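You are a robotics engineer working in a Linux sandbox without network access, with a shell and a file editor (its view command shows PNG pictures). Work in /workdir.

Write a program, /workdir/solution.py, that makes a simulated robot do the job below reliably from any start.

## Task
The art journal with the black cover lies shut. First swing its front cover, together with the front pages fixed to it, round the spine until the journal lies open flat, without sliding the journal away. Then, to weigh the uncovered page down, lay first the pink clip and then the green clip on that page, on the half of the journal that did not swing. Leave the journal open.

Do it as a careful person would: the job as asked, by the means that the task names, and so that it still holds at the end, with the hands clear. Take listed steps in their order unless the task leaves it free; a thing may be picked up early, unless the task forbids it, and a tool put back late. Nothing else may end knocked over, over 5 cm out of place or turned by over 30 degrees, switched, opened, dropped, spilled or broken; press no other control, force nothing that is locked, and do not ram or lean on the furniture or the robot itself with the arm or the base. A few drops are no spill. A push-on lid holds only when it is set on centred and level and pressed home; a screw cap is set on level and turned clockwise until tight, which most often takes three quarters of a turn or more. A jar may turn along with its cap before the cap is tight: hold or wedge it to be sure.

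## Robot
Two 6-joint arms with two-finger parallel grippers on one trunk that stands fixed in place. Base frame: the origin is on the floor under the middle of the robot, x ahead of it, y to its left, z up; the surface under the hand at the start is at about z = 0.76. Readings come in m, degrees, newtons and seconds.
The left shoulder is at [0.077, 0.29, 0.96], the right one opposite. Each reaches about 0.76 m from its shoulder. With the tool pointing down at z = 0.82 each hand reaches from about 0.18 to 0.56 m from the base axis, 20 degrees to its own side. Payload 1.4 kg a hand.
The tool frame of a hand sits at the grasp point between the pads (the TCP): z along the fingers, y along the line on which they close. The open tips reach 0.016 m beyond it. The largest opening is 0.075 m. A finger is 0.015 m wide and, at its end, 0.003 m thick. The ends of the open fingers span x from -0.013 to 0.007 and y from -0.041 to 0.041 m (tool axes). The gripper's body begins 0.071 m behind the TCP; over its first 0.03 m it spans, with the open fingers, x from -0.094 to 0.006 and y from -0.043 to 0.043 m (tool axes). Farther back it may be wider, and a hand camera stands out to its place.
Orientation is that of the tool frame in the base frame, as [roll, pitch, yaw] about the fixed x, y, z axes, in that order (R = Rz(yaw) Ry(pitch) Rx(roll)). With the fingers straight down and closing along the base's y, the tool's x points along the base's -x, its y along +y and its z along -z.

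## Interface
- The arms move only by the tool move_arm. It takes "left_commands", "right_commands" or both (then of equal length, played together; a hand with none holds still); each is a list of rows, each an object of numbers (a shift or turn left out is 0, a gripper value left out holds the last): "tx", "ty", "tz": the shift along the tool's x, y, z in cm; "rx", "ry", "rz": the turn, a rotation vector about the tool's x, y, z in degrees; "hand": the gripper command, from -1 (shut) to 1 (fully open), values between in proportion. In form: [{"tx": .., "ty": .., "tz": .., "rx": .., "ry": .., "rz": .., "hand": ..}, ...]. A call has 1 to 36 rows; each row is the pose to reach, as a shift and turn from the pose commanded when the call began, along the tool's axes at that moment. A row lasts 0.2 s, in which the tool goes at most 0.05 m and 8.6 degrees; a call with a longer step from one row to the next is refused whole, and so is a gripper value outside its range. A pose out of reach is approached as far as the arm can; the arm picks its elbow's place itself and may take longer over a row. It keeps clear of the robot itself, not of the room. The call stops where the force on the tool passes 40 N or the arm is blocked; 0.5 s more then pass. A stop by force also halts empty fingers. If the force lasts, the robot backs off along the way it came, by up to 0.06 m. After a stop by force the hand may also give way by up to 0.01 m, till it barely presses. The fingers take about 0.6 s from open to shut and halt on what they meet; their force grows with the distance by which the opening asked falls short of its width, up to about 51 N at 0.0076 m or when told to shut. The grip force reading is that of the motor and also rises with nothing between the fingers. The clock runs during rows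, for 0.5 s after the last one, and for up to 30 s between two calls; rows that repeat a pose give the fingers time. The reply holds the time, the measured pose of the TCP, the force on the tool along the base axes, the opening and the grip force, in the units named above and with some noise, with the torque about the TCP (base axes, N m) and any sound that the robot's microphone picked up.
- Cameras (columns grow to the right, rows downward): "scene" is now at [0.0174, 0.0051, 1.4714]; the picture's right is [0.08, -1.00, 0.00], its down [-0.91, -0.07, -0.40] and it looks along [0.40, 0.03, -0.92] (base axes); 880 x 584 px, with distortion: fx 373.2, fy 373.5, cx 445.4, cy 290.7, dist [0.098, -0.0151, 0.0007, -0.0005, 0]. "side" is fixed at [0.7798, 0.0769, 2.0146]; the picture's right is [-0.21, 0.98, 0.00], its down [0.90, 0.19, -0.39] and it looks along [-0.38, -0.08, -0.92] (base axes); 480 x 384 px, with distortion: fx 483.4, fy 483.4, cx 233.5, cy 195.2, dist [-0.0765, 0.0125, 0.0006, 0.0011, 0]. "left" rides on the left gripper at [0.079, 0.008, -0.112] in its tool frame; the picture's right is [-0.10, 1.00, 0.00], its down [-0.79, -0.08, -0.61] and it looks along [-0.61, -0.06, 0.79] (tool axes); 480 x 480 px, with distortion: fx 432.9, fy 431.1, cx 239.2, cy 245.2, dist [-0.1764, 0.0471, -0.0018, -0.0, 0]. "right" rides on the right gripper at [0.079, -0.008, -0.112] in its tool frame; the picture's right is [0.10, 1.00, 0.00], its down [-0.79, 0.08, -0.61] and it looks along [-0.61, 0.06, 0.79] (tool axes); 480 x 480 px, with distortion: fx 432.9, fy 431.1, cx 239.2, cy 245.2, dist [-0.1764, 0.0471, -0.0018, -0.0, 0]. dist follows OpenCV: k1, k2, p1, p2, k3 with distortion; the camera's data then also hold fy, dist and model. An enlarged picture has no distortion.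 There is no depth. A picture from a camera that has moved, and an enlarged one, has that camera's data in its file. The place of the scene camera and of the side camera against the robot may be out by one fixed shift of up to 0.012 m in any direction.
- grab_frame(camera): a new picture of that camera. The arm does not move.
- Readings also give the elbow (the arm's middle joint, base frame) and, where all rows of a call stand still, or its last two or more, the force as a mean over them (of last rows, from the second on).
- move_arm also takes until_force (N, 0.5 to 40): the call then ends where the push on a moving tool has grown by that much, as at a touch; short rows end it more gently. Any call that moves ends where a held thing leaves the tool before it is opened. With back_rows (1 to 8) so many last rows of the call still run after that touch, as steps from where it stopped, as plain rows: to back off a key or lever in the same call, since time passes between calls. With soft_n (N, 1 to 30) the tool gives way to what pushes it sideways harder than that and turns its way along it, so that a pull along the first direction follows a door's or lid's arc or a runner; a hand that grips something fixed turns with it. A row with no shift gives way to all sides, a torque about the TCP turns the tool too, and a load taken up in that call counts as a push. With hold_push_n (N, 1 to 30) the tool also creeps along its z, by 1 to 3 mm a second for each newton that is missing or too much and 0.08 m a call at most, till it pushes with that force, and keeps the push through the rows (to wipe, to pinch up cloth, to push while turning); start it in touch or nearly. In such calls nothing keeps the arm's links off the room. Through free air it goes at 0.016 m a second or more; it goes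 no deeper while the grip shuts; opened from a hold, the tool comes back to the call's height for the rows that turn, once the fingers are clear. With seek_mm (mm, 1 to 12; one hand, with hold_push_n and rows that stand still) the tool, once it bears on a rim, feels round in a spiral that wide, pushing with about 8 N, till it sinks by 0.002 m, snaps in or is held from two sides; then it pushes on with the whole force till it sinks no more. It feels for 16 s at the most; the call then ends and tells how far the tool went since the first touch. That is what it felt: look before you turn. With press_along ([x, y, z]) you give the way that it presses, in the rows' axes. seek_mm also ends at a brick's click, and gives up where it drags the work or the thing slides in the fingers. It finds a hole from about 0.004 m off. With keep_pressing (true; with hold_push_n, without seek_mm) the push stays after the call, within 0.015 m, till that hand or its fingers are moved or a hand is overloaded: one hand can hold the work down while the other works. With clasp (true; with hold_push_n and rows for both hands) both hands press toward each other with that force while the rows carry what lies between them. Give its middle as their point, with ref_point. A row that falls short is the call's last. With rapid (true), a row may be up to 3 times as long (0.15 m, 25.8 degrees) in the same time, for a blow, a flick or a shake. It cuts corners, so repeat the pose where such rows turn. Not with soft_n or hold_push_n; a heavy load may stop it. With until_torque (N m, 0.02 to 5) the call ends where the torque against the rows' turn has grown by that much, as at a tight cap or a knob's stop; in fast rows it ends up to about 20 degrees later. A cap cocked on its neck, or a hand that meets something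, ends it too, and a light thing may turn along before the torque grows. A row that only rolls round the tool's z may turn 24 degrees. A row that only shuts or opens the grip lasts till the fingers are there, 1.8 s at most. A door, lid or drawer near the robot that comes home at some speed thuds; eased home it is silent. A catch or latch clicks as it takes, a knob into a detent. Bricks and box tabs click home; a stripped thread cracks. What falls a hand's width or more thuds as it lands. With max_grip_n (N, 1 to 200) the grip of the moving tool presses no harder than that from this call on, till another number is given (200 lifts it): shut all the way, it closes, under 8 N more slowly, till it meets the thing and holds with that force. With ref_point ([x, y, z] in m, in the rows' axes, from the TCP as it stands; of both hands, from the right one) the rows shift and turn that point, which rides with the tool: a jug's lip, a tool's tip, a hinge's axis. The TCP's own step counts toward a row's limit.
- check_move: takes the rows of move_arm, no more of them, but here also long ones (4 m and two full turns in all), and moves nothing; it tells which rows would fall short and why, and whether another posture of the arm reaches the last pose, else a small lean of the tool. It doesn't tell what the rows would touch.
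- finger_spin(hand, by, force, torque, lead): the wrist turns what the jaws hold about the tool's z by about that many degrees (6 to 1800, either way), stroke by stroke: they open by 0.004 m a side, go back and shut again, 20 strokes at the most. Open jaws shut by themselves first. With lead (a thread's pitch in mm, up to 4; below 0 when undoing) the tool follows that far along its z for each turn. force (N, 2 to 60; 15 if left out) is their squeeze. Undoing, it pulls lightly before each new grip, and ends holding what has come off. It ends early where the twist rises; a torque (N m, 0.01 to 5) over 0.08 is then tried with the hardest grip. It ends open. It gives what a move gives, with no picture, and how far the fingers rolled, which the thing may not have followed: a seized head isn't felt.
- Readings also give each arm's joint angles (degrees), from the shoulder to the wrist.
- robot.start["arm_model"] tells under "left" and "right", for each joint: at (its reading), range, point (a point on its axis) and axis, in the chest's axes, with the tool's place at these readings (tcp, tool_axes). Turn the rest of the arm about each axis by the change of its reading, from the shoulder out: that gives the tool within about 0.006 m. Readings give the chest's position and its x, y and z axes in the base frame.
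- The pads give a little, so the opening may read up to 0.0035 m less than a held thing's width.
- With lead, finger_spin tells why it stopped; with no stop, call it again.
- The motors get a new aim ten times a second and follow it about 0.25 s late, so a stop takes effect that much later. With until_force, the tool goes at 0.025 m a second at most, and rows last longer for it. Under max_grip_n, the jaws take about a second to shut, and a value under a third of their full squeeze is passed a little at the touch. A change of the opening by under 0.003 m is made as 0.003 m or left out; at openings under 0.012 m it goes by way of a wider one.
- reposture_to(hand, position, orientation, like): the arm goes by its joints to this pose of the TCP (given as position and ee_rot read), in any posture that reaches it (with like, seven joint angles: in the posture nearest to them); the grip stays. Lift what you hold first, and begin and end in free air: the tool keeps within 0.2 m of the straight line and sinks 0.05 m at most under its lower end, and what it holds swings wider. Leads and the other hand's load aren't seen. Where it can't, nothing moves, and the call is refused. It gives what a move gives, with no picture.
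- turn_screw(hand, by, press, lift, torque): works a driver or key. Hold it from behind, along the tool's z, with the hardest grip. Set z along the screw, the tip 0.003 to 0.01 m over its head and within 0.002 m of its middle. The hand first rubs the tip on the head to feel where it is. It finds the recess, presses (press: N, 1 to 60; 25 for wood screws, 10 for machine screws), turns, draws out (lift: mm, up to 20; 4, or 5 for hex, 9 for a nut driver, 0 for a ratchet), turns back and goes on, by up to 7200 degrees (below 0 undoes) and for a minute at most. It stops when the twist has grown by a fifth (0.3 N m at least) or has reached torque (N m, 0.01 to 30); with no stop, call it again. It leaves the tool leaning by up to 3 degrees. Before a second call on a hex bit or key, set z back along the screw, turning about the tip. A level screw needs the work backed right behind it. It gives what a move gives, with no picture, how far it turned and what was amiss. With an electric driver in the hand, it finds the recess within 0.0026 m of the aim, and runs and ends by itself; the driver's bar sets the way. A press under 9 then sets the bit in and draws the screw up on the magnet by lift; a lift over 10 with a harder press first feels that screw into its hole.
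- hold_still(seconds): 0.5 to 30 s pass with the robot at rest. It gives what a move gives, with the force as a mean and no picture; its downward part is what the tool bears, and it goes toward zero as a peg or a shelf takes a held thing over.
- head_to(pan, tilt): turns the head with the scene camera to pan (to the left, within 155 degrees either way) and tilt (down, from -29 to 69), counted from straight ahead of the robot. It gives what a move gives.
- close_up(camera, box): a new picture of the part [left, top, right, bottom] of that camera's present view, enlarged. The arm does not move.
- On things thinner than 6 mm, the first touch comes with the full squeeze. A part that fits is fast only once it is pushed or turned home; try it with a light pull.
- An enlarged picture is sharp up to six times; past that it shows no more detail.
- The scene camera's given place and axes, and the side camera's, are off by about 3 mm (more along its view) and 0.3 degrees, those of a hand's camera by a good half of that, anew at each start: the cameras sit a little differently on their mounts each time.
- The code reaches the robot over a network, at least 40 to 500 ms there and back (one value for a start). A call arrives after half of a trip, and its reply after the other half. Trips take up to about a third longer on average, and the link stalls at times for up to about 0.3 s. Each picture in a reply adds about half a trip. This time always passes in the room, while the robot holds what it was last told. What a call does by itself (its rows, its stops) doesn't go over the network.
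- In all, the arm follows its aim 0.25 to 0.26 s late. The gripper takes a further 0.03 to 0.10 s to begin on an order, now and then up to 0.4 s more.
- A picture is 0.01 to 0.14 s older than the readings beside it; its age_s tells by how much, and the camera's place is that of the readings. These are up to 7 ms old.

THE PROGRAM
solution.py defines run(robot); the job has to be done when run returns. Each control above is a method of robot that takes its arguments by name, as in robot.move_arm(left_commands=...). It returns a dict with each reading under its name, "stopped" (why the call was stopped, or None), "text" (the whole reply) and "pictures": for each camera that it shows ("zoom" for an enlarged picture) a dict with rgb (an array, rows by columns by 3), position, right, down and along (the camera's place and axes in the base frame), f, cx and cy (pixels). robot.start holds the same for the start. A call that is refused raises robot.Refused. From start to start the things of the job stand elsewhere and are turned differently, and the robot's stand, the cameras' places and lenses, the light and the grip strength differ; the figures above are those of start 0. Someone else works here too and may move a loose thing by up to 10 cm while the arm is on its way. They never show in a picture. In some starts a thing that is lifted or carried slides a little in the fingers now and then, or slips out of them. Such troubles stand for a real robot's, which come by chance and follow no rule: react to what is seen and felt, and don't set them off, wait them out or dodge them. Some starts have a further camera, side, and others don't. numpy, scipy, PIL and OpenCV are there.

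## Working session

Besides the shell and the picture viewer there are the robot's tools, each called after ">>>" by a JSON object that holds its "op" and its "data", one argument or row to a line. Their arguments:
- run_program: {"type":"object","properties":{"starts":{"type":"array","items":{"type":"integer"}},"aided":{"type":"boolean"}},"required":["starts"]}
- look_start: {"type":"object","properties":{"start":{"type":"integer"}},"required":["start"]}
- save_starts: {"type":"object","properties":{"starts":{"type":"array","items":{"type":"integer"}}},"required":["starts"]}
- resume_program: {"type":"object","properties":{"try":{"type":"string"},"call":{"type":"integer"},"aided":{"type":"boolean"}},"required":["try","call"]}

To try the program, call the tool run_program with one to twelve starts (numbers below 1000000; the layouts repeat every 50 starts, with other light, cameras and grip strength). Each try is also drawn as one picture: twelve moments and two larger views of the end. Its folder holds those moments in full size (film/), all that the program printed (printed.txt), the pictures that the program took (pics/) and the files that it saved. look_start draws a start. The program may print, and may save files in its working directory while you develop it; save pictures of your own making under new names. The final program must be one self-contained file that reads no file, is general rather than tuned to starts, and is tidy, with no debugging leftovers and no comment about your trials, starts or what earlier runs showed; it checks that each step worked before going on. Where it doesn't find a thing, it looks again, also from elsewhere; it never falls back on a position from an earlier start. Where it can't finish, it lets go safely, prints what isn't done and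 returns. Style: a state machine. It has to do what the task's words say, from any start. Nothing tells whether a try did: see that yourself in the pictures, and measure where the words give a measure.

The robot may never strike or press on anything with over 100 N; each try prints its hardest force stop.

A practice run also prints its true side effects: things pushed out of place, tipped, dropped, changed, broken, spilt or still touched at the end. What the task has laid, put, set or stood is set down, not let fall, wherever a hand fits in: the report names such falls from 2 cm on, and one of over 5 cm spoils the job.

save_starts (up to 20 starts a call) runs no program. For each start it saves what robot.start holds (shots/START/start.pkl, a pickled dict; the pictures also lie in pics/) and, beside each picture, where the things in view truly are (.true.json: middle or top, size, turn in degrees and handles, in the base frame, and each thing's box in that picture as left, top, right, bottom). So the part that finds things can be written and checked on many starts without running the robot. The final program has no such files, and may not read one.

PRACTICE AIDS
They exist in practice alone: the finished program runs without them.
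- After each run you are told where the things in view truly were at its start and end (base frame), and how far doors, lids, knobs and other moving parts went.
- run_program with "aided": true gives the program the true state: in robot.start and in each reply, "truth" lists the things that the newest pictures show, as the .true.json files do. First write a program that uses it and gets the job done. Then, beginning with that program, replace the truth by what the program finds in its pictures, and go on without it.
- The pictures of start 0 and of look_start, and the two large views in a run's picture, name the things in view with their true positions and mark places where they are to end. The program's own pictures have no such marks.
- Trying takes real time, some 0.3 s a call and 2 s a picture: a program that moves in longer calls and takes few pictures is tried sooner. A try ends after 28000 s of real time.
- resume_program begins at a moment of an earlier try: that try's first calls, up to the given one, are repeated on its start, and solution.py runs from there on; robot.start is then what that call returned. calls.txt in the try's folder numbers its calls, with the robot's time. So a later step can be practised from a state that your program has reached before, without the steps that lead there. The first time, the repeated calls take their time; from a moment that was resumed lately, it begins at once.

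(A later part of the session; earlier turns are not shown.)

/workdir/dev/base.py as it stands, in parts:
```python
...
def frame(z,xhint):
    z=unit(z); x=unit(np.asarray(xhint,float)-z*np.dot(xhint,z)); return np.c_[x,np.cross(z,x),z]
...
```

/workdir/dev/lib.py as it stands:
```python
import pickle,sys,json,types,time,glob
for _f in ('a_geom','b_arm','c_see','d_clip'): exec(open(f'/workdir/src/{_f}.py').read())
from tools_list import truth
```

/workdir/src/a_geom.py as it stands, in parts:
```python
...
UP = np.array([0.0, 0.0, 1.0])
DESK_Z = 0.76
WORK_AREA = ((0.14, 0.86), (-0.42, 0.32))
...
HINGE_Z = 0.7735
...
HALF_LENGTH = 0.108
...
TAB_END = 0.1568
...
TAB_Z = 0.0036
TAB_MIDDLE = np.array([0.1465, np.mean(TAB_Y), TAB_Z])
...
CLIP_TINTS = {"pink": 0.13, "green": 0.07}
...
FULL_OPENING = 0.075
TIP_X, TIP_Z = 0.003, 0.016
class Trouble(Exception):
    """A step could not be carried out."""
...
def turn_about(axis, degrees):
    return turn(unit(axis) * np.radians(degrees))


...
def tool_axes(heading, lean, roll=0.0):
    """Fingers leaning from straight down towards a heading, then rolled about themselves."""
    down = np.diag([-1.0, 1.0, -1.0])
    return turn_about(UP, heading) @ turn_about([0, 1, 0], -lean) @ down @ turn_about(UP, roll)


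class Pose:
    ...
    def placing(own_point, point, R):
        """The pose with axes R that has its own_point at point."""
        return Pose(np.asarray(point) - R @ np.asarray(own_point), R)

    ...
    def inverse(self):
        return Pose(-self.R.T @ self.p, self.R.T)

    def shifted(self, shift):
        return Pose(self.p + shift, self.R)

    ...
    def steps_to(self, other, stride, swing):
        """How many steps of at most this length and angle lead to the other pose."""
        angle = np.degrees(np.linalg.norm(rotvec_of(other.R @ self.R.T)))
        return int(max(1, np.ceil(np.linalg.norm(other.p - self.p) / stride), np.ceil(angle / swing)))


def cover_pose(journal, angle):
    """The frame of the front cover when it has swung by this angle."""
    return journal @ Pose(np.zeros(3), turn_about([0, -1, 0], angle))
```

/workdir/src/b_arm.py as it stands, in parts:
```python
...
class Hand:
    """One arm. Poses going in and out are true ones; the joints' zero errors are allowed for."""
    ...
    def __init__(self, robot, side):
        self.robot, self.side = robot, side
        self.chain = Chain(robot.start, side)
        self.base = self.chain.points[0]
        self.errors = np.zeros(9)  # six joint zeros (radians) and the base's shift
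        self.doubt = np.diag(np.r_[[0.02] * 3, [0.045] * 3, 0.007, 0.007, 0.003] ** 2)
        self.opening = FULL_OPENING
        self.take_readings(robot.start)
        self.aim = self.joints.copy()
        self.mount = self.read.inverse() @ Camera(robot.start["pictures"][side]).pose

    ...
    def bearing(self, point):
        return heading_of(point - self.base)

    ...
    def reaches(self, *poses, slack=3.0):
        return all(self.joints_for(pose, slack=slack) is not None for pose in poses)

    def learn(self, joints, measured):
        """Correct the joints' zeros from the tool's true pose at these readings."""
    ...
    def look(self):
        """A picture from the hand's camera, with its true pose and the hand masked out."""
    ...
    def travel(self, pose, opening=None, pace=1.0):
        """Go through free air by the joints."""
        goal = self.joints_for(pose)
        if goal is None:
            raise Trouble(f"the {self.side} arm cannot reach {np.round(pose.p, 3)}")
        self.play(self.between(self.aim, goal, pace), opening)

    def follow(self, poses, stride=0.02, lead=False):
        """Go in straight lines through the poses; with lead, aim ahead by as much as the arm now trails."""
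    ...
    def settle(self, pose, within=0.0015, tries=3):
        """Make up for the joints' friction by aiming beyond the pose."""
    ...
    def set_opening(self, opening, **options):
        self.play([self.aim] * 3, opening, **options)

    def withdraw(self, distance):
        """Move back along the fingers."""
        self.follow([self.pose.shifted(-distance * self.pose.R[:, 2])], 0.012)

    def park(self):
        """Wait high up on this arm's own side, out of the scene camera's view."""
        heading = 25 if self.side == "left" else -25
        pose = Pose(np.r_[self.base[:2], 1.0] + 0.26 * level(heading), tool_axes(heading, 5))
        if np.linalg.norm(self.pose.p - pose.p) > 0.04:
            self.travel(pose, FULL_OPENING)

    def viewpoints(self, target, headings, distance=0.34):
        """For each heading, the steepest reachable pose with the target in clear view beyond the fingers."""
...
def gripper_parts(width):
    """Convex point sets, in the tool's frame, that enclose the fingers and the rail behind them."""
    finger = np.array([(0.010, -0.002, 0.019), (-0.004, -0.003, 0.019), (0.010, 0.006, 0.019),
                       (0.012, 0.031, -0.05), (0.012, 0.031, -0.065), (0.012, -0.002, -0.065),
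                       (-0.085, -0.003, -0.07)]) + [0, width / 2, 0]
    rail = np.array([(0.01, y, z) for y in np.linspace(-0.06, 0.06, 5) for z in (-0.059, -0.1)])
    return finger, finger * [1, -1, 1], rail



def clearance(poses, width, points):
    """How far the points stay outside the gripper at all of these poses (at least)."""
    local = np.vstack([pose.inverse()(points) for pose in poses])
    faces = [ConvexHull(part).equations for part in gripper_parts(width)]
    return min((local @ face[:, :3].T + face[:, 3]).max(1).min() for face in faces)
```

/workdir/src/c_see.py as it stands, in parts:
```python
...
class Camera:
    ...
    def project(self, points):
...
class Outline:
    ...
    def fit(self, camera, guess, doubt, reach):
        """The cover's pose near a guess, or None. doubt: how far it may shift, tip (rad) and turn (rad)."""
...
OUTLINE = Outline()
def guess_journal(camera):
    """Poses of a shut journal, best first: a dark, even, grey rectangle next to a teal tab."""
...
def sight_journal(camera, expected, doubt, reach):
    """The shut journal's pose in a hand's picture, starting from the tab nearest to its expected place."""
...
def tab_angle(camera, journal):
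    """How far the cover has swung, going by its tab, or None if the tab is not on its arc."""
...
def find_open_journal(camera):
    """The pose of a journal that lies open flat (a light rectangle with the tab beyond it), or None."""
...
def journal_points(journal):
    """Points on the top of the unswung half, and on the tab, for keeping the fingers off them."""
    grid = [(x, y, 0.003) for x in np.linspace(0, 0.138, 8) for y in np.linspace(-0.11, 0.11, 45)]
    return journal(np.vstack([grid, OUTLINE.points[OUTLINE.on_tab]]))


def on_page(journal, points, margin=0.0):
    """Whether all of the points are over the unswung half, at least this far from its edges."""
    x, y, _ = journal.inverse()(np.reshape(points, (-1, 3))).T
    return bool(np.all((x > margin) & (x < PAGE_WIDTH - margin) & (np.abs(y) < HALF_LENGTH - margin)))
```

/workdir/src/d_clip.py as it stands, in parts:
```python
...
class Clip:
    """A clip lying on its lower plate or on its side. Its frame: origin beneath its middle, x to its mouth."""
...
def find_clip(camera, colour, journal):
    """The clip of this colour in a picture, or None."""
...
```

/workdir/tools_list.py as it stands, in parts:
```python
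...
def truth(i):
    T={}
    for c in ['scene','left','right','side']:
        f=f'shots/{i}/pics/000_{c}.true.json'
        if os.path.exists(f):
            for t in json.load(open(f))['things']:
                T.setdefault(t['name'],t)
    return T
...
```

```bash
cd /workdir && cat > src/e_job.py <<'EOF'


# ---------------------------------------------------------------- looking over the desk

class Overview:
    """The cameras that see the whole desk."""
    HEAD_POSES = ((-5, 58), (-24, 64), (14, 50))

    def __init__(self, robot):
        self.robot = robot
        self.places = [("scene", head) for head in self.HEAD_POSES]
        if "side" in robot.start["pictures"]:
            self.places.append(("side", None))
        self.name = self.head = None
        self.whole = {}
        self.rise = {"scene": 0.0, "side": 0.0}  # how much higher each camera is than it says

    def pictures(self):
        """Pictures of the work area, each from another place."""
        corners = [(x, y, DESK_Z) for x in WORK_AREA[0] for y in WORK_AREA[1]]
        for self.name, head in self.places:
            turning = head is not None and head != self.head
            if turning:
                self.robot.head_to(pan=head[0], tilt=head[1])
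                self.head = head
            if turning or self.name not in self.whole:
                self.whole[self.name] = Camera(self.robot.grab_frame(camera=self.name)["pictures"][self.name])
            yield self.close_up(corners)

    def close_up(self, points):
        whole = self.whole[self.name]
        pixels = whole.project(points)
        low = np.clip(pixels.min(0), 0, whole.size - 41)
        high = np.clip(pixels.max(0), low + 40, whole.size - 1)
        reply = self.robot.close_up(camera=self.name, box=np.r_[low, high].astype(int).tolist())
        camera = Camera(reply["pictures"]["zoom"])
        camera.pose = camera.pose.shifted(UP * self.rise[self.name])
        return camera

    def find_shut_journal(self, picture):
        for guess in guess_journal(picture)[:2]:
            camera = self.close_up(guess([(x, y, 0) for x in (-0.03, 0.19) for y in (-0.14, 0.14)]))
            journal = OUTLINE.fit(camera, guess, (0.02, 0.01, 0.1), 0.015)
            if journal is not None and abs(HINGE_Z - journal.p[2]) < 0.025:
                self.rise[self.name] += HINGE_Z - journal.p[2]
                return journal.shifted(UP * (HINGE_Z - journal.p[2]))
        return None

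    def find_journal(self):
        """The journal's pose, whether it lies open, and the picture that showed it."""
        for picture in self.pictures():
            journal = find_open_journal(picture)
            if journal is not None:
                return journal, True, picture
            journal = self.find_shut_journal(picture)
            if journal is not None:
                return journal, False, picture
        raise Trouble("the journal is nowhere to be seen, shut or open")


# ---------------------------------------------------------------- poses of the hands

def hook_tip(R):
    """The tip of the lower finger of the wide open hand, in the tool's frame."""
    return np.array([TIP_X, -np.sign(R[2, 1]) * FULL_OPENING / 2, TIP_Z])


def hook_pose(journal, skew, angle=0.0, out=0.0, up=0.0):
    """The right hand with its lower fingertip under the tab of a cover at this angle."""
    R = tool_axes(journal.heading + 180 + skew, 50, -90)
    edge = cover_pose(journal, angle)([TAB_END, TAB_MIDDLE[1], TAB_Z])
    return Pose.placing(hook_tip(R), edge + 0.014 * R[:, 2] + journal.R @ [out, 0, up], R)


def fork_pose(journal, lean, angle, out=0.0, up=0.0):
    """The left hand with a finger on either side of the tail edge of a cover at this angle."""
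    R = tool_axes(journal.heading + 90, lean, 90 - angle)
    edge = cover_pose(journal, angle)([0.11, -HALF_LENGTH, 0.003])
    up += 0.007 * abs(np.cos(np.radians(angle)))
    return Pose.placing([0, 0, TIP_Z - 0.025], edge + journal.R @ [0, -out, up], R)


def grasp_pose(ground, heading, lean):
    """Fingers on both sides of a clip whose middle is over this point, their tips just off the floor."""
    R = tool_axes(heading, lean)
    pose = Pose.placing([0, 0, TIP_Z - 0.01], ground, R)
    return pose.shifted(UP * (ground[2] + 0.004 - pose([TIP_X + 0.003, 0, TIP_Z])[2]))


def backed(pose, distance):
    return pose.shifted(-distance * pose.R[:, 2])


def carried(pose, ground):
    """The pose that holds a clip, gripped at this ground, at carrying height."""
    return pose.shifted(UP * (DESK_Z + 0.042 - ground[2]))


# ---------------------------------------------------------------- the job

class Job:
    """A state machine: each state is a method that returns the next state, or None at the end."""
    MOST_TROUBLES = 12
    LIFT_ANGLE = 38
    FORK_OPENING = 0.034
    CLIP_GRIP = 25
    CLIP_WIDTHS = (0.007, 0.03)

    def __init__(self, robot):
        self.left, self.right = Hand(robot, "left"), Hand(robot, "right")
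        self.overview = Overview(robot)
        self.calibrated = self.is_open = False
        self.journal = None
        self.clips = {}
        self.laid = []  # the clips that were set down on the page and are still there
        self.troubles = 0
        self.tab_journal = self.skew = self.fork_lean = self.angle = None  # the opening under way
        self.colour = self.spots = self.move = None  # the clip under way

    def run(self):
        recovery = {self.lift: self.lower_cover, self.take_over: self.lower_cover, self.carry: self.put_down}
        state = self.survey
        while state is not None:
            try:
                state = state()
            except Trouble as trouble:
                print(f"Trouble in {state.__name__}: {trouble}")
                self.troubles += 1
                state = recovery.get(state, self.back_off)
        missing = [] if self.is_open else ["the journal is not open"]
        missing += [f"the {colour} clip is not laid" for colour in CLIP_TINTS if colour not in self.laid]
        print("Not done: " + "; ".join(missing) + "." if missing else "The journal is open, both clips are on it.")

    # ------------------------------------------------------------ looking

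    def survey(self):
        """With the hands clear, see how things stand and choose the next step."""
        self.right.park()
        self.left.park()
        self.journal, self.is_open, picture = self.overview.find_journal()
        self.clips = {colour: find_clip(picture, colour, self.journal) for colour in CLIP_TINTS}
        if not self.is_open:
            self.laid = []
            return self.plan_opening if self.calibrated else self.calibrate
        for number, colour in enumerate(CLIP_TINTS):
            clip = self.clips[colour] = self.clips[colour] or self.search(colour)
            if colour not in self.laid or not on_page(self.journal, clip.points):
                self.laid = self.laid[:number]
                self.colour = colour
                self.spots = [self.journal([x, y, 0]) for x in (0.082, 0.07) for y in (0.04, -0.04, 0.065, -0.065)]
                return self.plan_move
        return None

    def search(self, colour):
        """Look for a clip from the other places, and then with the right hand's camera."""
        for picture in self.overview.pictures():
            clip = find_clip(picture, colour, self.journal)
            if clip is not None:
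                return clip
        for target in [np.array([x, y, DESK_Z]) for x in (0.3, 0.5) for y in (-0.3, -0.1, 0.1)]:
            for pose in self.right.viewpoints(target, [self.right.bearing(target)]):
                self.right.travel(pose)
                clip = find_clip(self.right.look(), colour, self.journal)
                if clip is not None:
                    return clip
        raise Trouble(f"the {colour} clip is nowhere to be seen")

    def calibrate(self):
        """Let each hand look at the shut journal, which tells where that hand truly is."""
        before, sightings = self.journal, []
        for hand, turns in ((self.left, (90, 130, 60, 160)), (self.right, (180, 140, 210, 110))):
            count = 0
            for pose in hand.viewpoints(before([0.07, 0, 0]), before.heading + np.array(turns)):
                hand.travel(pose)
                seen = sight_journal(hand.look(), before, (0.03, 0.1, 0.1), 0.02)
                if seen is not None:
                    sightings.append((hand, hand.joints, before @ seen.inverse() @ hand.pose))
                    count += 1
                if count == 2:
                    break
            if count == 0:
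                raise Trouble(f"the {hand.side} hand does not see the journal")
            hand.park()
        if before.steps_to(self.overview.find_journal()[0], 0.004, 1.5) > 1:
            raise Trouble("the journal has been moved")
        for hand, joints, measured in sightings:
            hand.learn(joints, measured)
        self.calibrated = True
        return self.plan_opening

    # ------------------------------------------------------------ opening the journal

    def plan_opening(self):
        """Choose ways for both hands that are in reach; first move aside a clip that bars the tab."""
        journal = self.journal
        leans = [lean for lean in (60, 50, 70) if self.left.reaches(
            fork_pose(journal, lean, self.LIFT_ANGLE, 0.09, 0.04),
            *(fork_pose(journal, lean, angle) for angle in (28, 60, 100, 140, 172)))]
        skews = [skew for skew in (0, 15, -15, 30, -30) if self.right.reaches(
            hook_pose(journal, skew, out=0.02, up=0.06),
            *(hook_pose(journal, skew, angle) for angle in (0, 20, self.LIFT_ANGLE)))]
        if not leans or not skews:
            raise Trouble("the cover is out of reach")

        def nearest_clip(skew):
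            poses = [hook_pose(journal, skew, out=out, up=-0.003) for out in (0, 0.01, 0.02)]
            return min(((clearance(poses, FULL_OPENING, clip.points), colour)
                        for colour, clip in self.clips.items() if clip is not None), default=(1.0, None))

        for skew in skews:
            if nearest_clip(skew)[0] > 0.004:
                self.skew, self.fork_lean = skew, leans[0]
                return self.hook
        self.colour = nearest_clip(skews[0])[1]
        self.spots = [journal([x, y, 0]) * [1, 1, 0] + UP * DESK_Z for x in (0.3, 0.36) for y in (0.02, -0.04)]
        return self.plan_move

    def sight_tab(self):
        """Refresh the journal's pose from the right hand's camera."""
        seen = sight_journal(self.right.look(), self.tab_journal, (0.01, 0.01, 0.02), 0.008)
        if seen is None or np.linalg.norm(seen(TAB_MIDDLE) - self.journal(TAB_MIDDLE)) > 0.015:
            raise Trouble("the tab is not where it was")
        self.tab_journal = seen

    def hook(self):
        """Bring the left hand near, and the right hand's lower fingertip under the tab."""
        right, skew, self.tab_journal = self.right, self.skew, self.journal
        self.left.travel(fork_pose(self.journal, self.fork_lean, self.LIFT_ANGLE, 0.09, 0.04), FULL_OPENING)
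        right.travel(hook_pose(self.journal, skew, out=0.02, up=0.06), FULL_OPENING)
        self.sight_tab()
        before = hook_pose(self.tab_journal, skew, out=0.02)
        right.follow([before.shifted(UP * 0.015)])
        right.follow([before], 0.006, lead=True)
        self.sight_tab()
        under = hook_pose(self.tab_journal, skew, up=-0.001)
        right.settle(hook_pose(self.tab_journal, skew, out=0.02), within=0.003)
        right.follow([under], 0.005, lead=True)
        right.settle(under, within=0.002)
        x, y, z = self.tab_journal.inverse()(right.pose(hook_tip(under.R)))
        if not (x < TAB_END - 0.006 and abs(y - TAB_MIDDLE[1]) < 0.007 and z < 0):
            raise Trouble("the fingertip has not got under the tab")
        return self.lift

    def check_cover(self, least):
        self.angle = tab_angle(self.right.look(), self.tab_journal)
        if self.angle is None or self.angle < least:
            raise Trouble("the cover is not up")

    def lift(self):
        """Raise the cover by its tab."""
        for angle, least in ((6, None), (12, None), (20, 10), (29, None), (self.LIFT_ANGLE, 27)):
            self.right.follow([hook_pose(self.tab_journal, self.skew, angle)], 0.006, lead=True)
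            if least is not None:
                self.check_cover(least)
        return self.take_over

    def take_over(self):
        """Put the left fingers loosely round the cover, and take the right hand away."""
        self.left.follow([fork_pose(self.journal, self.fork_lean, self.angle, out) for out in (0.06, 0)])
        self.left.set_opening(self.FORK_OPENING)
        self.right.withdraw(0.06)
        self.check_cover(15)
        self.right.park()
        return self.lay_open

    def lay_open(self):
        """Swing the cover over, lower it to the desk and slip the fingers out."""
        journal, left = self.journal, self.left
        left.follow([fork_pose(journal, self.fork_lean, angle) for angle in np.linspace(self.angle, 162, 28)[1:]])
        end = fork_pose(journal, self.fork_lean, 170)
        lowest = min(end([TIP_X, side * (self.FORK_OPENING / 2 + 0.003), TIP_Z])[2] for side in (-1, 1))
        end = end.shifted(UP * (DESK_Z + 0.005 - lowest))
        left.follow([end], 0.006, lead=True)
        left.follow([end.shifted(journal.R @ [0, -0.045, 0])], 0.005, lead=True)
        left.follow([end.shifted(journal.R @ [0, -0.06, 0.1])])
        return self.survey

    # ------------------------------------------------------------ moving a clip

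    def other_clips(self):
        return [clip for colour, clip in self.clips.items() if colour != self.colour and clip is not None]

    def choose_grasp(self, clip, lean):
        """The reachable grasp that keeps best clear of the neighbours, and its opening, or None."""
        neighbours = np.vstack([journal_points(self.journal) - UP * 0.01 * on_page(self.journal, clip.pose.p)]
                               + [other.points for other in self.other_clips()])
        heading, options = clip.pose.heading, []
        for turned in (0, 180):
            for shift in (0, -0.008, 0.008):
                grasp = grasp_pose(clip.pose([shift, 0, 0]), heading + turned, lean)
                if not self.right.reaches(grasp, backed(grasp, 0.07), carried(grasp, clip.pose.p)):
                    continue
                aside = abs((heading + turned - self.right.bearing(grasp.p) + 180) % 360 - 180)
                for opening in (0.054,) if clip.on_its_side else (0.044, 0.034):
                    room = clearance([grasp, backed(grasp, 0.02)], opening, neighbours)
                    merit = min(room, 0.004) + 0.2 * opening - 0.2 * abs(shift) - 1e-5 * aside
                    options.append((merit, grasp, opening))
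        return max(options, key=lambda option: option[0])[1:] if options else None

    def plan_move(self):
        """Choose a free spot, and a lean of the hand that serves both to pick and to set down."""
        clip, options = self.clips[self.colour], []
        for number, spot in enumerate(self.spots):
            if any(np.linalg.norm((other.pose.p - spot)[:2]) < 0.07 for other in self.other_clips()):
                continue
            for lean in range(15, 45, 5):
                release = grasp_pose(spot, self.right.bearing(spot), lean)
                if self.right.reaches(release, carried(release, spot), slack=4.0):
                    options.append((number, lean, spot, release))
                    break
        for mismatch in (0, -10, 10, -20, 20):
            for _, lean, spot, release in options:
                if self.choose_grasp(clip, lean + mismatch) is not None:
                    self.move = (lean + mismatch, spot, release.shifted(UP * 0.0004 * abs(mismatch)))
                    return self.pick
        raise Trouble(f"the {self.colour} clip or a free spot for it is out of reach")

    def pick(self):
        """Close in on the clip, looking again on the way, and grip it across its waist."""
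        right, lean = self.right, self.move[0]
        grasp, opening = self.choose_grasp(self.clips[self.colour], lean)
        right.travel(backed(grasp, 0.07).shifted(UP * 0.03) if right.reaches(backed(grasp, 0.07).shifted(UP * 0.03))
                     else backed(grasp, 0.07), opening)
        for distance in (0.045, 0.018):
            clip = find_clip(right.look(), self.colour, self.journal)
            choice = clip and self.choose_grasp(clip, lean)
            if not choice or grasp.steps_to(choice[0], 0.03, 25) > 1:
                raise Trouble(f"the {self.colour} clip is not where it was")
            self.clips[self.colour], (grasp, right.opening) = clip, choice
            right.follow([backed(grasp, distance)], 0.012, lead=distance < 0.04)
        right.follow([grasp], 0.006, lead=True)
        right.settle(grasp, within=0.003, tries=2)
        if np.linalg.norm(right.pose.p - grasp.p) > 0.008:
            raise Trouble(f"the fingers do not get down beside the {self.colour} clip")
        right.set_opening(0.0, max_grip_n=self.CLIP_GRIP)
        if not self.holds_clip():
            raise Trouble(f"the {self.colour} clip is not between the fingers")
        return self.carry

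    def holds_clip(self):
        return self.CLIP_WIDTHS[0] < self.right.width < self.CLIP_WIDTHS[1]

    def carry(self):
        """Carry the clip low to its spot, coming in over the fore edge, and set it down."""
        right, (_, spot, release) = self.right, self.move
        ground = self.clips[self.colour].pose.p
        depth = ground[2] + 0.004 - right.pose([TIP_X + 0.003, 0, TIP_Z])[2]
        release = release.shifted(-UP * depth)
        above = carried(release, spot)
        entry = above.shifted(self.journal.R[:, 0] * (0.09 if on_page(self.journal, spot) else 0))
        right.follow([carried(right.pose, ground)], 0.01)
        right.follow([entry, above])
        right.follow([release.shifted(UP * 0.012)], 0.008)
        if not self.holds_clip():
            raise Trouble(f"the {self.colour} clip has slipped out")
        right.follow([release.shifted(-UP * 0.001)], 0.004, lead=True)
        self.let_go()
        if self.is_open:
            self.laid.append(self.colour)
        return self.survey

    def let_go(self):
        self.right.set_opening(self.right.width + 0.026)
        self.right.withdraw(0.08)

    # ------------------------------------------------------------ getting out of trouble

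    def lower_cover(self):
        """Take the left hand away, and let the cover down again if it still rests on the right finger."""
        self.left.set_opening(FULL_OPENING)
        self.left.follow([self.left.pose.shifted(-0.05 * self.journal.R[:, 1])], 0.01)
        x, _, z = self.tab_journal.inverse()(self.right.pose(hook_tip(self.right.pose.R)))
        angle = tab_angle(self.right.look(), self.tab_journal)
        if angle is not None and angle > 4 and np.hypot(x, z) < TAB_END:
            self.right.follow([hook_pose(self.tab_journal, self.skew, a) for a in np.linspace(angle, 0, 6)], 0.008)
        return self.back_off

    def put_down(self):
        """Set a clip that is still held straight down."""
        if self.holds_clip():
            pose = self.right.pose
            floor = HINGE_Z if on_page(self.journal, pose.p, -0.03) else DESK_Z
            self.right.follow([pose.shifted(UP * (floor + 0.004 - pose([TIP_X, 0, TIP_Z])[2]))], 0.005)
            self.let_go()
        return self.back_off

    def back_off(self):
        """Free both hands and start afresh, or give up."""
        for hand in (self.right, self.left):
            try:
                if hand.pose.p[2] < DESK_Z + 0.16:
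                    hand.set_opening(max(hand.opening, hand.width + 0.02))
                    hand.withdraw(0.05)
                    hand.follow([hand.pose.shifted(UP * 0.05)])
            except Trouble as trouble:
                print(f"Trouble in backing off: {trouble}")
            try:
                hand.park()
            except Trouble as trouble:
                print(f"Trouble in parking: {trouble}")
        return self.survey if self.troubles < self.MOST_TROUBLES else None


def run(robot):
    Job(robot).run()
EOF
cat > src/z_dev.py <<'EOF'

import pickle, traceback, re
class Spy:
    def __init__(s, robot):
        s.r = robot; s.start = robot.start; s.Refused = robot.Refused; s.log = [('start', {}, robot.start)]; s.n = 0; s.old = {}; s.T = {}; s.t = 0
    def __getattr__(s, name):
        def call(**kw):
            r = getattr(s.r, name)(**kw); s.n += 1
            s.log.append((name, kw, r)); s.t = r.get('time', s.t)
            if r.get('stopped'): print('  #', s.n, 'STOP', r['stopped'])
            for l in r['text'].split('\n'):
                if not re.match(r'(left|right|time|chest|head|taken|[\d.]+ times|$)', l): print('  #', s.n, 'TEXT', l[:200])
            if r.get('pictures'):
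                for t in r.get('truth', []):
                    s.T[t['name']] = t
                    if t['name'] in ('journal front pages', 'written journal page', 'blank journal page'): v = (t['now'], t['pivot']) if 'front' in t['name'] else round(t['now'])
                    elif t['name'] in ('pink clip', 'green clip'): v = (t['centre'], t['yaw'], t['tilt'])
                    else: continue
                    if s.old.get(t['name'], 0) != v: print('  #', s.n, t['name'].split()[0], v); s.old[t['name']] = v
            return r
        return call
def mm(v): return np.round(np.asarray(v) * 1000, 1)
def run(robot):
    spy = Spy(robot)
    def wrap(name):
        f = getattr(Job, name)
        def g(self, *a):
            print(f'[{spy.n} t{spy.t:.0f}] {name}')
            r = f(self, *a)
            if name == 'calibrate':
                for h in (self.left, self.right): print('  cal', np.degrees(h.errors[:6]).round(1), mm(h.errors[6:]))
            if name == 'plan_opening': print('  skew', self.skew, self.fork_lean)
            if name == 'plan_move': print('  move', self.colour, self.move[0], mm(self.journal.inverse()(self.move[1])))
            if name in ('hook', 'lift'): print('  tip', mm(self.tab_journal.inverse()(self.right.pose(hook_tip(self.right.pose.R)))), 'tabshift', mm(self.journal.inverse()(self.tab_journal(TAB_MIDDLE)) - TAB_MIDDLE), self.angle)
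            if name == 'pick':
                c = self.clips[self.colour]; t = spy.T.get(self.colour + ' clip')
                print('  width', self.right.width, 'tip in clip', mm(c.pose.inverse()(self.right.pose([TIP_X + 0.003, 0, TIP_Z]))), 'side', c.on_its_side, 'err', t and mm(c.pose.p - t['centre'])[:2])
                if PEEK: self.right.look()
            return r
        g.__name__ = name
        setattr(Job, name, g)
    for name in 'survey calibrate plan_opening hook lift take_over lay_open plan_move pick carry lower_cover put_down back_off search'.split(): wrap(name)
    lg = Job.let_go
    def let_go(self):
        print('  release: width', self.right.width, 'tip z', mm(self.right.pose([TIP_X + 0.003, 0, TIP_Z])[2] - HINGE_Z))
        if PEEK: self.right.look()
        lg(self)
    Job.let_go = let_go
    try: Job(spy).run()
    except Exception: print(traceback.format_exc())
    pickle.dump(spy.log, open('log.pkl', 'wb'))
PEEK = True
EOF
cat > build.sh <<'EOF'
#!/bin/bash
cd /workdir; cat src/a_geom.py src/b_arm.py src/c_see.py src/d_clip.py src/e_job.py > solution.py
[ "$1" = final ] || cat src/z_dev.py >> solution.py
python -c "import ast;ast.parse(open('solution.py').read())" && wc -l solution.py
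EOF
chmod +x build.sh; ./build.sh
sed -i "s/'d_clip')/'d_clip','e_job')/" dev/lib.py
cat > dev/t2.py <<'EOF'
exec(open('dev/lib.py').read())
for i in range(30):
    s=pickle.load(open(f'shots/{i}/start.pkl','rb')); T=truth(i); J=Pose(T['journal front pages']['pivot'],turn_about(UP,T['art journal']['yaw']))
    j=Job(types.SimpleNamespace(start=s)); j.journal=J
    j.clips={n:Clip(Pose(np.r_[T[n+' clip']['centre'][:2],DESK_Z],turn_about(UP,T[n+' clip']['yaw']))) for n in CLIP_TINTS}
    t0=time.time(); o=f'{i} '
    try: r=j.plan_opening(); o+=f'{r.__name__} {j.skew} {j.fork_lean} {j.colour}'
    except Trouble as t: o+=str(t)
    o+=' views %d %d'%tuple(len(list(h.viewpoints(J([0.07,0,0]),J.heading+np.array(t)))) for h,t in ((j.left,(90,130,60,160)),(j.right,(180,140,210,110))))
    for n in CLIP_TINTS:
        j.colour=n; j.spots=[J([x, y, 0]) for x in (0.082, 0.07) for y in (0.04, -0.04, 0.065, -0.065)]
        try:
            j.plan_move(); g,op=j.choose_grasp(j.clips[n],j.move[0])
            room=clearance([g],op,np.vstack([journal_points(J)]+[c.points for c in j.other_clips()]))
            o+=f' | {n} lean {j.move[0]} op {op} room {room*1000:.0f} spot {(J.inverse()(j.move[1])[:2]*1000).round()}'
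            j.clips[n]=Clip(Pose(j.move[1],np.eye(3)))
        except Trouble as t: o+=str(t)
    print(o,round(time.time()-t0,1))
EOF
python dev/t2.py
```

```text
1121 solution.pyTraceback (most recent call last):
  File "/workdir/dev/t2.py", line 7, in <module>
    try: r=j.plan_opening(); o+=f'{r.__name__} {j.skew} {j.fork_lean} {j.colour}'
           ~~~~~~~~~~~~~~^^
  File "<string>", line 211, in plan_opening
  File "<string>", line 207, in nearest_clip
  File "<string>", line 207, in <genexpr>
  File "<string>", line 218, in clearance
  File "scipy/spatial/_qhull.pyx", line 2492, in scipy.spatial._qhull.ConvexHull.__init__
  File "scipy/spatial/_qhull.pyx", line 356, in scipy.spatial._qhull._Qhull.__init__
scipy.spatial._qhull.QhullError: QH6013 qhull input error: input is less than 3-dimensional since all points have the same x coordinate 0.01

While executing:  | qhull i Qt
Options selected for Qhull 2020.2.r 2020/08/31:
  run-id 106155773  incidence  Qtriangulate  _pre-merge  _zero-centrum
  _max-width 0.12  Error-roundoff 1.4e-16  _one-merge 9.6e-16
  _near-inside 4.8e-15  Visible-distance 2.7e-16  U-max-coplanar 2.7e-16
  Width-outside 5.5e-16  _wide-facet 1.6e-15  _maxoutside 1.1e-15
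```

```bash
cd /workdir && sed -i 's/rail = np.array(\[(0.01, y, z) for y in np.linspace(-0.06, 0.06, 5) for z in (-0.059, -0.1)\])/rail = np.array([(x, y, z) for x in (0.01, 0.0) for y in np.linspace(-0.06, 0.06, 5) for z in (-0.059, -0.1)])/' src/b_arm.py && python dev/t2.py && ./build.sh
```

```text
0 hook 0 60 None views 4 4 | pink lean 20 op 0.044 room 92 spot [82. 40.] | green lean 15 op 0.044 room 52 spot [ 82. -40.] 0.4
1 hook 0 60 None views 4 4 | pink lean 35 op 0.044 room 39 spot [82. 40.] | green lean 30 op 0.044 room 111 spot [ 82. -40.] 0.7
2 plan_move None None green views 3 4 | pink lean 25 op 0.044 room 48 spot [82. 40.] | green lean 20 op 0.044 room 14 spot [ 82. -40.] 0.4
3 hook 0 60 None views 3 4 | pink lean 25 op 0.044 room 20 spot [82. 40.] | green lean 20 op 0.044 room 69 spot [ 82. -40.] 0.5
4 hook 0 60 None views 4 4 | pink lean 15 op 0.044 room 74 spot [82. 40.] | green lean 15 op 0.044 room 7 spot [ 82. -40.] 0.3
5 hook 0 60 None views 4 4 | pink lean 20 op 0.044 room 5 spot [82. 40.] | green lean 15 op 0.044 room 88 spot [ 82. -40.] 0.3
6 hook 0 60 None views 4 4 | pink lean 35 op 0.044 room 71 spot [82. 40.] | green lean 30 op 0.044 room 47 spot [ 82. -40.] 0.8
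7 hook 0 60 None views 4 3 | pink lean 30 op 0.044 room 53 spot [82. 40.] | green lean 30 op 0.044 room 75 spot [ 82. -40.] 0.6
8 hook 0 60 None views 4 4 | pink lean 20 op 0.044 room 50 spot [82. 40.] | green lean 20 op 0.044 room 75 spot [ 82. -40.] 0.4
9 plan_move None None green views 4 4 | pink lean 20 op 0.044 room 64 spot [82. 40.] | green lean 15 op 0.034 room 0 spot [ 82. -40.] 0.3
10 hook 0 60 None views 4 4 | pink lean 25 op 0.044 room 93 spot [82. 40.] | green lean 20 op 0.044 room 28 spot [ 82. -40.] 0.5
11 hook 0 60 None views 4 4 | pink lean 15 op 0.044 room 46 spot [82. 40.] | green lean 15 op 0.044 room 73 spot [ 82. -40.] 0.3
12 hook 0 60 None views 4 4 | pink lean 20 op 0.044 room 28 spot [82. 40.] | green lean 15 op 0.044 room 72 spot [ 82. -40.] 0.3
13 hook -15 60 None views 4 4 | pink lean 15 op 0.044 room 27 spot [82. 40.] | green lean 15 op 0.044 room 32 spot [ 82. -40.] 0.3
14 hook 0 60 None views 4 4 | pink lean 20 op 0.044 room 40 spot [82. 40.] | green lean 15 op 0.044 room 31 spot [ 82. -40.] 0.4
15 hook 0 60 None views 3 4 | pink lean 25 op 0.044 room 31 spot [82. 40.] | green lean 20 op 0.044 room 38 spot [ 82. -40.] 0.5
16 plan_move None None green views 4 4 | pink lean 25 op 0.044 room 97 spot [82. 40.] | green lean 20 op 0.044 room 21 spot [ 82. -40.] 0.5
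17 hook 0 60 None views 3 4 | pink lean 25 op 0.044 room 31 spot [82. 40.] | green lean 20 op 0.044 room 38 spot [ 82. -40.] 0.5
18 hook 0 60 None views 4 4 | pink lean 20 op 0.044 room 28 spot [82. 40.] | green lean 15 op 0.044 room 58 spot [ 82. -40.] 0.4
19 hook -15 60 None views 3 4 | pink lean 20 op 0.044 room 36 spot [82. 40.] | green lean 15 op 0.044 room 43 spot [ 82. -40.] 0.4
20 hook 0 60 None views 3 4 | pink lean 15 op 0.044 room 31 spot [82. 40.] | green lean 15 op 0.044 room 51 spot [ 82. -40.] 0.3
21 hook 0 60 None views 4 4 | pink lean 15 op 0.044 room 29 spot [82. 40.] | green lean 15 op 0.044 room 14 spot [ 82. -40.] 0.3
22 plan_move None None pink views 4 4 | pink lean 20 op 0.044 room 10 spot [82. 40.] | green lean 15 op 0.044 room 14 spot [ 82. -40.] 0.4
23 hook 0 60 None views 4 3 | pink lean 30 op 0.044 room 74 spot [82. 40.] | green lean 30 op 0.044 room 14 spot [ 82. -40.] 0.6
24 hook 15 60 None views 4 4 | pink lean 15 op 0.044 room 60 spot [82. 40.] | green lean 15 op 0.044 room 23 spot [ 82. -40.] 0.3
25 hook 0 60 None views 4 4 | pink lean 20 op 0.044 room 24 spot [82. 40.] | green lean 15 op 0.044 room 23 spot [ 82. -40.] 0.4
26 hook 0 60 None views 4 3 | pink lean 30 op 0.044 room 36 spot [82. 40.] | green lean 30 op 0.044 room 90 spot [ 82. -40.] 0.6
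27 plan_move None None pink views 4 4 | pink lean 20 op 0.044 room 24 spot [82. 40.] | green lean 20 op 0.044 room 19 spot [ 82. -40.] 0.4
28 hook 0 60 None views 3 4 | pink lean 15 op 0.044 room 37 spot [82. 40.] | green lean 15 op 0.044 room 22 spot [ 82. -40.] 0.3
29 plan_move None None green views 4 3 | pink lean 30 op 0.044 room 41 spot [82. 40.] | green lean 30 op 0.044 room 21 spot [ 82. -40.] 0.6
1121 solution.py
```

>>> {"op": "run_program", "data": {
  "starts": [0,1,9],
  "aided": true
}}

```text
start 0: the program ran to its end; ended at 137 s after 90 calls; force stops 0; side effects: none; picture: runs/008_start0/film.png
truly, at the start (base frame, m): journal front pages middle [0.508, 0.035, 0.777], turned to -0.0 degrees (shut 0.0, open 183.0); pink clip middle [0.316, -0.235, 0.768], turned 152.0 degrees; art journal middle [0.51, 0.033, 0.767], turned -134.0 degrees; green clip middle [0.298, -0.018, 0.768], turned -119.0 degrees; pink clip jaw middle [0.313, -0.234, 0.778], turned to -0.0 degrees (shut 0.0, open 34.0); green clip jaw middle [0.296, -0.02, 0.778], turned to -0.0 degrees (shut 0.0, open 34.0); pen cap middle [0.401, -0.28, 0.769], turned -175.0 degrees; ballpoint pen middle [0.469, -0.272, 0.768], turned -175.0 degrees; written journal page middle [0.509, 0.036, 0.773], turned to -0.0 degrees (shut 0.0, open 181.0); blank journal page middle [0.509, 0.036, 0.773], turned to -0.0 degrees (shut 0.0, open 181.0); paint towel middle [0.439, -0.409, 0.774], its own corners [[0.47, -0.301, 0.766], [0.459, -0.304, 0.772], [0.449, -0.296, 0.776], [0.474, -0.307, 0.783]], 27% lying open; kraft art board middle [0.231, -0.45, 0.761], turned -42.0 degrees
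truly, at the end (base frame, m): journal front pages middle [0.605, 0.133, 0.768], turned to 182.1 degrees (shut 0.0, open 183.0); pink clip middle [0.529, 0.005, 0.782], turned -149.0 degrees; art journal middle [0.512, 0.033, 0.767], turned -134.0 degrees; green clip middle [0.467, 0.055, 0.781], turned -140.0 degrees; kraft art board middle [0.231, -0.45, 0.761], turned -42.0 degrees; paint towel middle [0.439, -0.409, 0.774], its own corners [[0.47, -0.301, 0.766], [0.459, -0.304, 0.772], [0.449, -0.296, 0.776], [0.474, -0.307, 0.783]], 27% lying open; pen cap middle [0.401, -0.28, 0.769], turned -175.0 degrees; ballpoint pen middle [0.469, -0.272, 0.768], turned -175.0 degrees; heat tool switch middle [0.396, -0.662, 0.812], slid to 0.0 (shut 0.0, open 0.012); wooden stamp middle [0.131, -0.583, 0.773], turned -138.0 degrees; heat tool middle [0.371, -0.654, 0.784], turned 163.0 degrees; wooden stamp middle [0.184, -0.636, 0.773], turned -131.0 degrees; wooden stamp middle [0.117, -0.668, 0.773], turned -129.0 degrees; cling stamp middle [0.624, -0.418, 0.769], turned -135.0 degrees; wooden stamp middle [0.17, -0.721, 0.773], turned -143.0 degrees; stamp case lid middle [0.643, -0.502, 0.784], turned to -0.0 degrees (shut 0.0, open 175.0)
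truly, parts that move: journal front pages turns from 0 (shut) to 183 (open) degrees: -0 at the start, -0 to 182.1 on the way, 182.1 at the end; pink clip jaw turns from 0 (shut) to 34 (open) degrees: -0 at the start, -0 to -0 on the way, -0 at the end; green clip jaw turns from 0 (shut) to 34 (open) degrees: -0 at the start, -0 to 0.4 on the way, -0 at the end; written journal page turns from 0 (shut) to 181 (open) degrees: -0 at the start, -0 to -0 on the way, -0 at the end; blank journal page turns from 0 (shut) to 181 (open) degrees: -0 at the start, -0 to -0 on the way, -0 at the end; stamp case lid turns from 0 (shut) to 175 (open) degrees: -0 at the start, -0 to -0 on the way, -0 at the end; blue clip jaw turns from 0 (shut) to 34 (open) degrees: -0 at the start, -0 to -0 on the way, -0 at the end; heat tool switch slides from 0 (shut) to 12 (open) mm: 0 at the start, 0 to 0 on the way, 0 at the end
[0 t0] survey
  # 4 journal (-0.0, [0.556, 0.084, 0.774])
  # 4 pink ([0.316, -0.235, 0.768], 152.0, 0)
  # 4 green ([0.298, -0.018, 0.768], -119.0, 0)
[6 t6] calibrate
  cal [-0.9  0.5 -0.5  3.8 -0.3 -1. ] [ 7.3 -7.4  2.1]
  cal [-1.1  0.1  0.4  1.5 -1.4 -1.7] [ 7.4 -5.5 -0.2]
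[18 t24] plan_opening
  skew 0 60
[18 t24] hook
  tip [146.1 -11.5  -7.3] tabshift [1.2 4.5 4.6] None
[27 t41] lift
  # 31 journal (19.4, [0.557, 0.084, 0.774])
  # 34 journal (37.2, [0.557, 0.084, 0.774])
  tip [112.6 -13.5  90.8] tabshift [1.2 4.5 4.6] 38
[34 t49] take_over
  # 38 journal (32.8, [0.556, 0.084, 0.774])
[39 t60] lay_open
[43 t71] survey
  # 45 journal (182.1, [0.558, 0.084, 0.774])
[45 t74] plan_move
  move pink 20 [82. 40.  0.]
[45 t74] pick
  # 49 pink ([0.342, -0.176, 0.768], 175.0, 0)
Trouble in pick: the pink clip is not where it was
[49 t78] back_off
[53 t84] survey
[54 t84] plan_move
  move pink 20 [82. 40.  0.]
[54 t84] pick
  width 0.0169 tip in clip [ 3.2 -0.5  2.7] side False err [-2.3 -7.4]
  # 62 pink ([0.342, -0.175, 0.768], 174.0, 0)
[62 t93] carry
  release: width 0.0169 tip z 4.9
  # 67 pink ([0.529, 0.005, 0.783], -149.0, 1)
[69 t106] survey
  # 71 pink ([0.529, 0.005, 0.782], -149.0, 1)
[71 t110] plan_move
  move green 15 [ 82. -40.   0.]
[71 t110] pick
  width 0.0169 tip in clip [-1.2  0.5  3.6] side False err [-0.6 -3. ]
  # 81 green ([0.296, -0.017, 0.768], -119.0, 0)
[81 t122] carry
  release: width 0.0169 tip z 5.7
  # 86 green ([0.467, 0.055, 0.783], -140.0, 1)
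[88 t133] survey
  # 90 green ([0.467, 0.055, 0.781], -140.0, 1)
The journal is open, both clips are on it.

start 1: the program ran to its end; ended at 176 s after 93 calls; force stops 0; side effects: none; picture: runs/008_start1/film.png
truly, at the start (base frame, m): journal front pages middle [0.602, 0.009, 0.777], turned to -0.0 degrees (shut 0.0, open 183.0); pink clip middle [0.532, -0.152, 0.768], turned -160.0 degrees; art journal middle [0.604, 0.006, 0.767], turned -135.0 degrees; green clip middle [0.438, -0.199, 0.768], turned -26.0 degrees; green clip jaw middle [0.441, -0.201, 0.778], turned to -0.0 degrees (shut 0.0, open 34.0); pink clip jaw middle [0.53, -0.153, 0.778], turned to -0.0 degrees (shut 0.0, open 34.0); pen cap middle [0.507, -0.315, 0.769], turned -175.0 degrees; written journal page middle [0.603, 0.01, 0.773], turned to -0.0 degrees (shut 0.0, open 181.0); ballpoint pen middle [0.575, -0.308, 0.768], turned -175.0 degrees; blank journal page middle [0.603, 0.01, 0.773], turned to -0.0 degrees (shut 0.0, open 181.0); kraft art board middle [0.337, -0.486, 0.761], turned -42.0 degrees
truly, at the end (base frame, m): journal front pages middle [0.716, 0.097, 0.768], turned to 182.1 degrees (shut 0.0, open 183.0); pink clip middle [0.634, -0.033, 0.782], turned -156.0 degrees; art journal middle [0.617, 0.003, 0.767], turned -138.0 degrees; green clip middle [0.585, 0.03, 0.781], turned 31.0 degrees; kraft art board middle [0.337, -0.486, 0.761], turned -42.0 degrees; wooden stamp middle [0.237, -0.619, 0.773], turned -138.0 degrees; pen cap middle [0.507, -0.315, 0.769], turned -175.0 degrees; paint towel middle [0.545, -0.445, 0.774], its own corners [[0.576, -0.337, 0.766], [0.565, -0.339, 0.772], [0.555, -0.332, 0.776], [0.58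, -0.342, 0.783]], 27% lying open; wooden stamp middle [0.29, -0.672, 0.773], turned -131.0 degrees; ballpoint pen middle [0.575, -0.308, 0.768], turned -175.0 degrees; wooden stamp middle [0.223, -0.704, 0.773], turned -129.0 degrees; heat tool middle [0.477, -0.689, 0.784], turned 163.0 degrees; wooden stamp middle [0.276, -0.757, 0.773], turned -143.0 degrees
truly, parts that move: journal front pages turns from 0 (shut) to 183 (open) degrees: -0 at the start, -0 to 182.1 on the way, 182.1 at the end; green clip jaw turns from 0 (shut) to 34 (open) degrees: -0 at the start, -0 to 0.7 on the way, -0 at the end; pink clip jaw turns from 0 (shut) to 34 (open) degrees: -0 at the start, -0 to -0 on the way, -0 at the end; written journal page turns from 0 (shut) to 181 (open) degrees: -0 at the start, -0 to -0 on the way, -0 at the end; blank journal page turns from 0 (shut) to 181 (open) degrees: -0 at the start, -0 to -0 on the way, -0 at the end
[0 t0] survey
  # 4 journal (-0.0, [0.65, 0.057, 0.774])
  # 4 pink ([0.532, -0.152, 0.768], -160.0, 0)
  # 4 green ([0.438, -0.199, 0.768], -26.0, 0)
[6 t7] calibrate
  cal [-0.2 -0.2 -0.3 -0.5  1.5 -3.1] [-0.4 -6.3 -0.1]
  cal [ 0.4  0.3 -0.1 -0.2  0.4 -4.8] [ 9.4  1.1 -0.1]
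[18 t32] plan_opening
  skew 0 60
[18 t32] hook
  tip [145.6 -11.7  -4.9] tabshift [5.1 4.8 1.5] None
[30 t57] lift
  # 34 journal (17.1, [0.652, 0.058, 0.774])
  # 37 journal (37.8, [0.652, 0.058, 0.774])
  tip [111.3 -11.7  93.4] tabshift [5.1 4.8 1.5] 39
[37 t66] take_over
  # 41 journal (34.7, [0.652, 0.058, 0.774])
[42 t80] lay_open
[46 t93] survey
  # 48 journal (182.1, [0.667, 0.052, 0.774])
[48 t96] plan_move
  move pink 40 [82. 40.  0.]
[48 t96] pick
  # 52 pink ([0.521, -0.073, 0.768], -137.0, 0)
Trouble in pick: the pink clip is not where it was
[52 t102] back_off
[56 t111] survey
[57 t111] plan_move
  move pink 40 [82. 40.  0.]
[57 t111] pick
  width 0.0168 tip in clip [-2.5 -0.1  3.5] side False err [7.6 2.7]
  # 67 pink ([0.519, -0.072, 0.768], -137.0, 0)
[67 t126] carry
  release: width 0.0168 tip z 4.4
  # 72 journal (182.1, [0.667, 0.051, 0.774])
  # 72 pink ([0.634, -0.033, 0.782], -156.0, 0)
[74 t140] survey
  # 76 pink ([0.634, -0.032, 0.782], -156.0, 1)
[76 t144] plan_move
  move green 35 [ 82. -40.   0.]
[76 t144] pick
  width 0.0168 tip in clip [3.4 3.7 4.5] side False err [ 8.2 -0.7]
  # 84 green ([0.441, -0.196, 0.768], -24.0, 0)
[84 t156] carry
  release: width 0.0158 tip z 7.1
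  # 89 green ([0.585, 0.03, 0.781], 31.0, 1)
[91 t171] survey
  # 93 journal (182.1, [0.666, 0.051, 0.774])
  # 93 pink ([0.634, -0.033, 0.782], -156.0, 1)
The journal is open, both clips are on it.

start 9: the program ran to its end; ended at 160 s after 96 calls; force stops 0; side effects: none; picture: runs/008_start9/film.png
truly, at the start (base frame, m): journal front pages middle [0.532, 0.009, 0.777], turned to -0.0 degrees (shut 0.0, open 183.0); pink clip middle [0.334, -0.024, 0.768], turned 80.0 degrees; art journal middle [0.533, 0.006, 0.767], turned -135.0 degrees; green clip middle [0.484, -0.082, 0.768], turned -38.0 degrees; pink clip jaw middle [0.334, -0.021, 0.778], turned to -0.0 degrees (shut 0.0, open 34.0); green clip jaw middle [0.486, -0.084, 0.778], turned to -0.0 degrees (shut 0.0, open 34.0); written journal page middle [0.533, 0.01, 0.773], turned to -0.0 degrees (shut 0.0, open 181.0); blank journal page middle [0.533, 0.01, 0.773], turned to -0.0 degrees (shut 0.0, open 181.0); pen cap middle [0.436, -0.315, 0.769], turned -175.0 degrees; ballpoint pen middle [0.504, -0.308, 0.768], turned -175.0 degrees
truly, at the end (base frame, m): journal front pages middle [0.65, 0.095, 0.768], turned to 182.1 degrees (shut 0.0, open 183.0); pink clip middle [0.57, -0.032, 0.782], turned 27.0 degrees; art journal middle [0.551, 0.002, 0.767], turned -138.0 degrees; green clip middle [0.518, 0.026, 0.781], turned 34.0 degrees; kraft art board middle [0.267, -0.486, 0.761], turned -42.0 degrees; pen cap middle [0.436, -0.315, 0.769], turned -175.0 degrees; paint towel middle [0.474, -0.445, 0.774], its own corners [[0.505, -0.337, 0.766], [0.495, -0.339, 0.772], [0.484, -0.332, 0.776], [0.509, -0.342, 0.783]], 27% lying open; ballpoint pen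 middle [0.504, -0.308, 0.768], turned -175.0 degrees; wooden stamp middle [0.219, -0.672, 0.773], turned -131.0 degrees; heat tool middle [0.406, -0.689, 0.784], turned 163.0 degrees; cling stamp middle [0.66, -0.454, 0.769], turned -135.0 degrees
truly, parts that move: journal front pages turns from 0 (shut) to 183 (open) degrees: -0 at the start, -0 to 182.1 on the way, 182.1 at the end; pink clip jaw turns from 0 (shut) to 34 (open) degrees: -0 at the start, -0 to 0.4 on the way, -0 at the end; green clip jaw turns from 0 (shut) to 34 (open) degrees: -0 at the start, -0 to 0.7 on the way, -0 at the end; written journal page turns from 0 (shut) to 181 (open) degrees: -0 at the start, -0 to -0 on the way, -0 at the end; blank journal page turns from 0 (shut) to 181 (open) degrees: -0 at the start, -0 to -0 on the way, -0 at the end
[0 t0] survey
  # 4 journal (-0.0, [0.58, 0.057, 0.774])
  # 4 pink ([0.334, -0.024, 0.768], 80.0, 0)
  # 4 green ([0.484, -0.082, 0.768], -38.0, 0)
[6 t6] calibrate
  cal [-1.3  0.8 -0.3  1.1  1.4  0.4] [ 13.4 -11.8   1.4]
  cal [-0.7  0.4 -0.5  1.1  0.4 -3.3] [16.3  4.7  1.8]
[18 t26] plan_opening
  skew None None
[18 t26] plan_move
  move green 15 [300.1  19.9 -11.1]
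[18 t26] pick
  width 0.0174 tip in clip [-3.7  0.7  2. ] side False err [16.5 -2.8]
[26 t38] carry
  release: width 0.0174 tip z -12.2
  # 31 green ([0.384, -0.169, 0.768], 21.0, 0)
[33 t50] survey
[36 t52] plan_opening
  skew 0 60
[36 t52] hook
  tip [146.7 -11.9  -8.1] tabshift [-1.2 -1.5  4.2] None
[44 t70] lift
  # 48 journal (18.4, [0.582, 0.059, 0.774])
  # 51 journal (36.5, [0.582, 0.059, 0.774])
  tip [112.2 -11.6  89.7] tabshift [-1.2 -1.5  4.2] 38
[51 t78] take_over
  # 55 journal (32.8, [0.582, 0.059, 0.774])
[56 t90] lay_open
[60 t101] survey
  # 62 journal (182.1, [0.6, 0.05, 0.774])
[62 t104] plan_move
  move pink 25 [82. 40.  0.]
[62 t104] pick
  width 0.0174 tip in clip [-2.1  0.   3.2] side False err [16.4  6.9]
  # 70 pink ([0.333, -0.024, 0.768], 81.0, 0)
[70 t117] carry
  release: width 0.0174 tip z 4.0
  # 75 pink ([0.57, -0.032, 0.783], 27.0, 1)
[77 t129] survey
  # 79 pink ([0.57, -0.032, 0.782], 27.0, 1)
[79 t133] plan_move
  move green 20 [ 82. -40.   0.]
[79 t133] pick
  width 0.0171 tip in clip [-2.6 -0.   4. ] side False err [17.8 -0. ]
  # 87 green ([0.385, -0.169, 0.768], 22.0, 0)
[87 t144] carry
  release: width 0.0171 tip z 5.2
  # 92 green ([0.518, 0.026, 0.782], 34.0, 1)
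[94 t156] survey
  # 96 green ([0.518, 0.026, 0.781], 34.0, 1)
The journal is open, both clips are on it.
```

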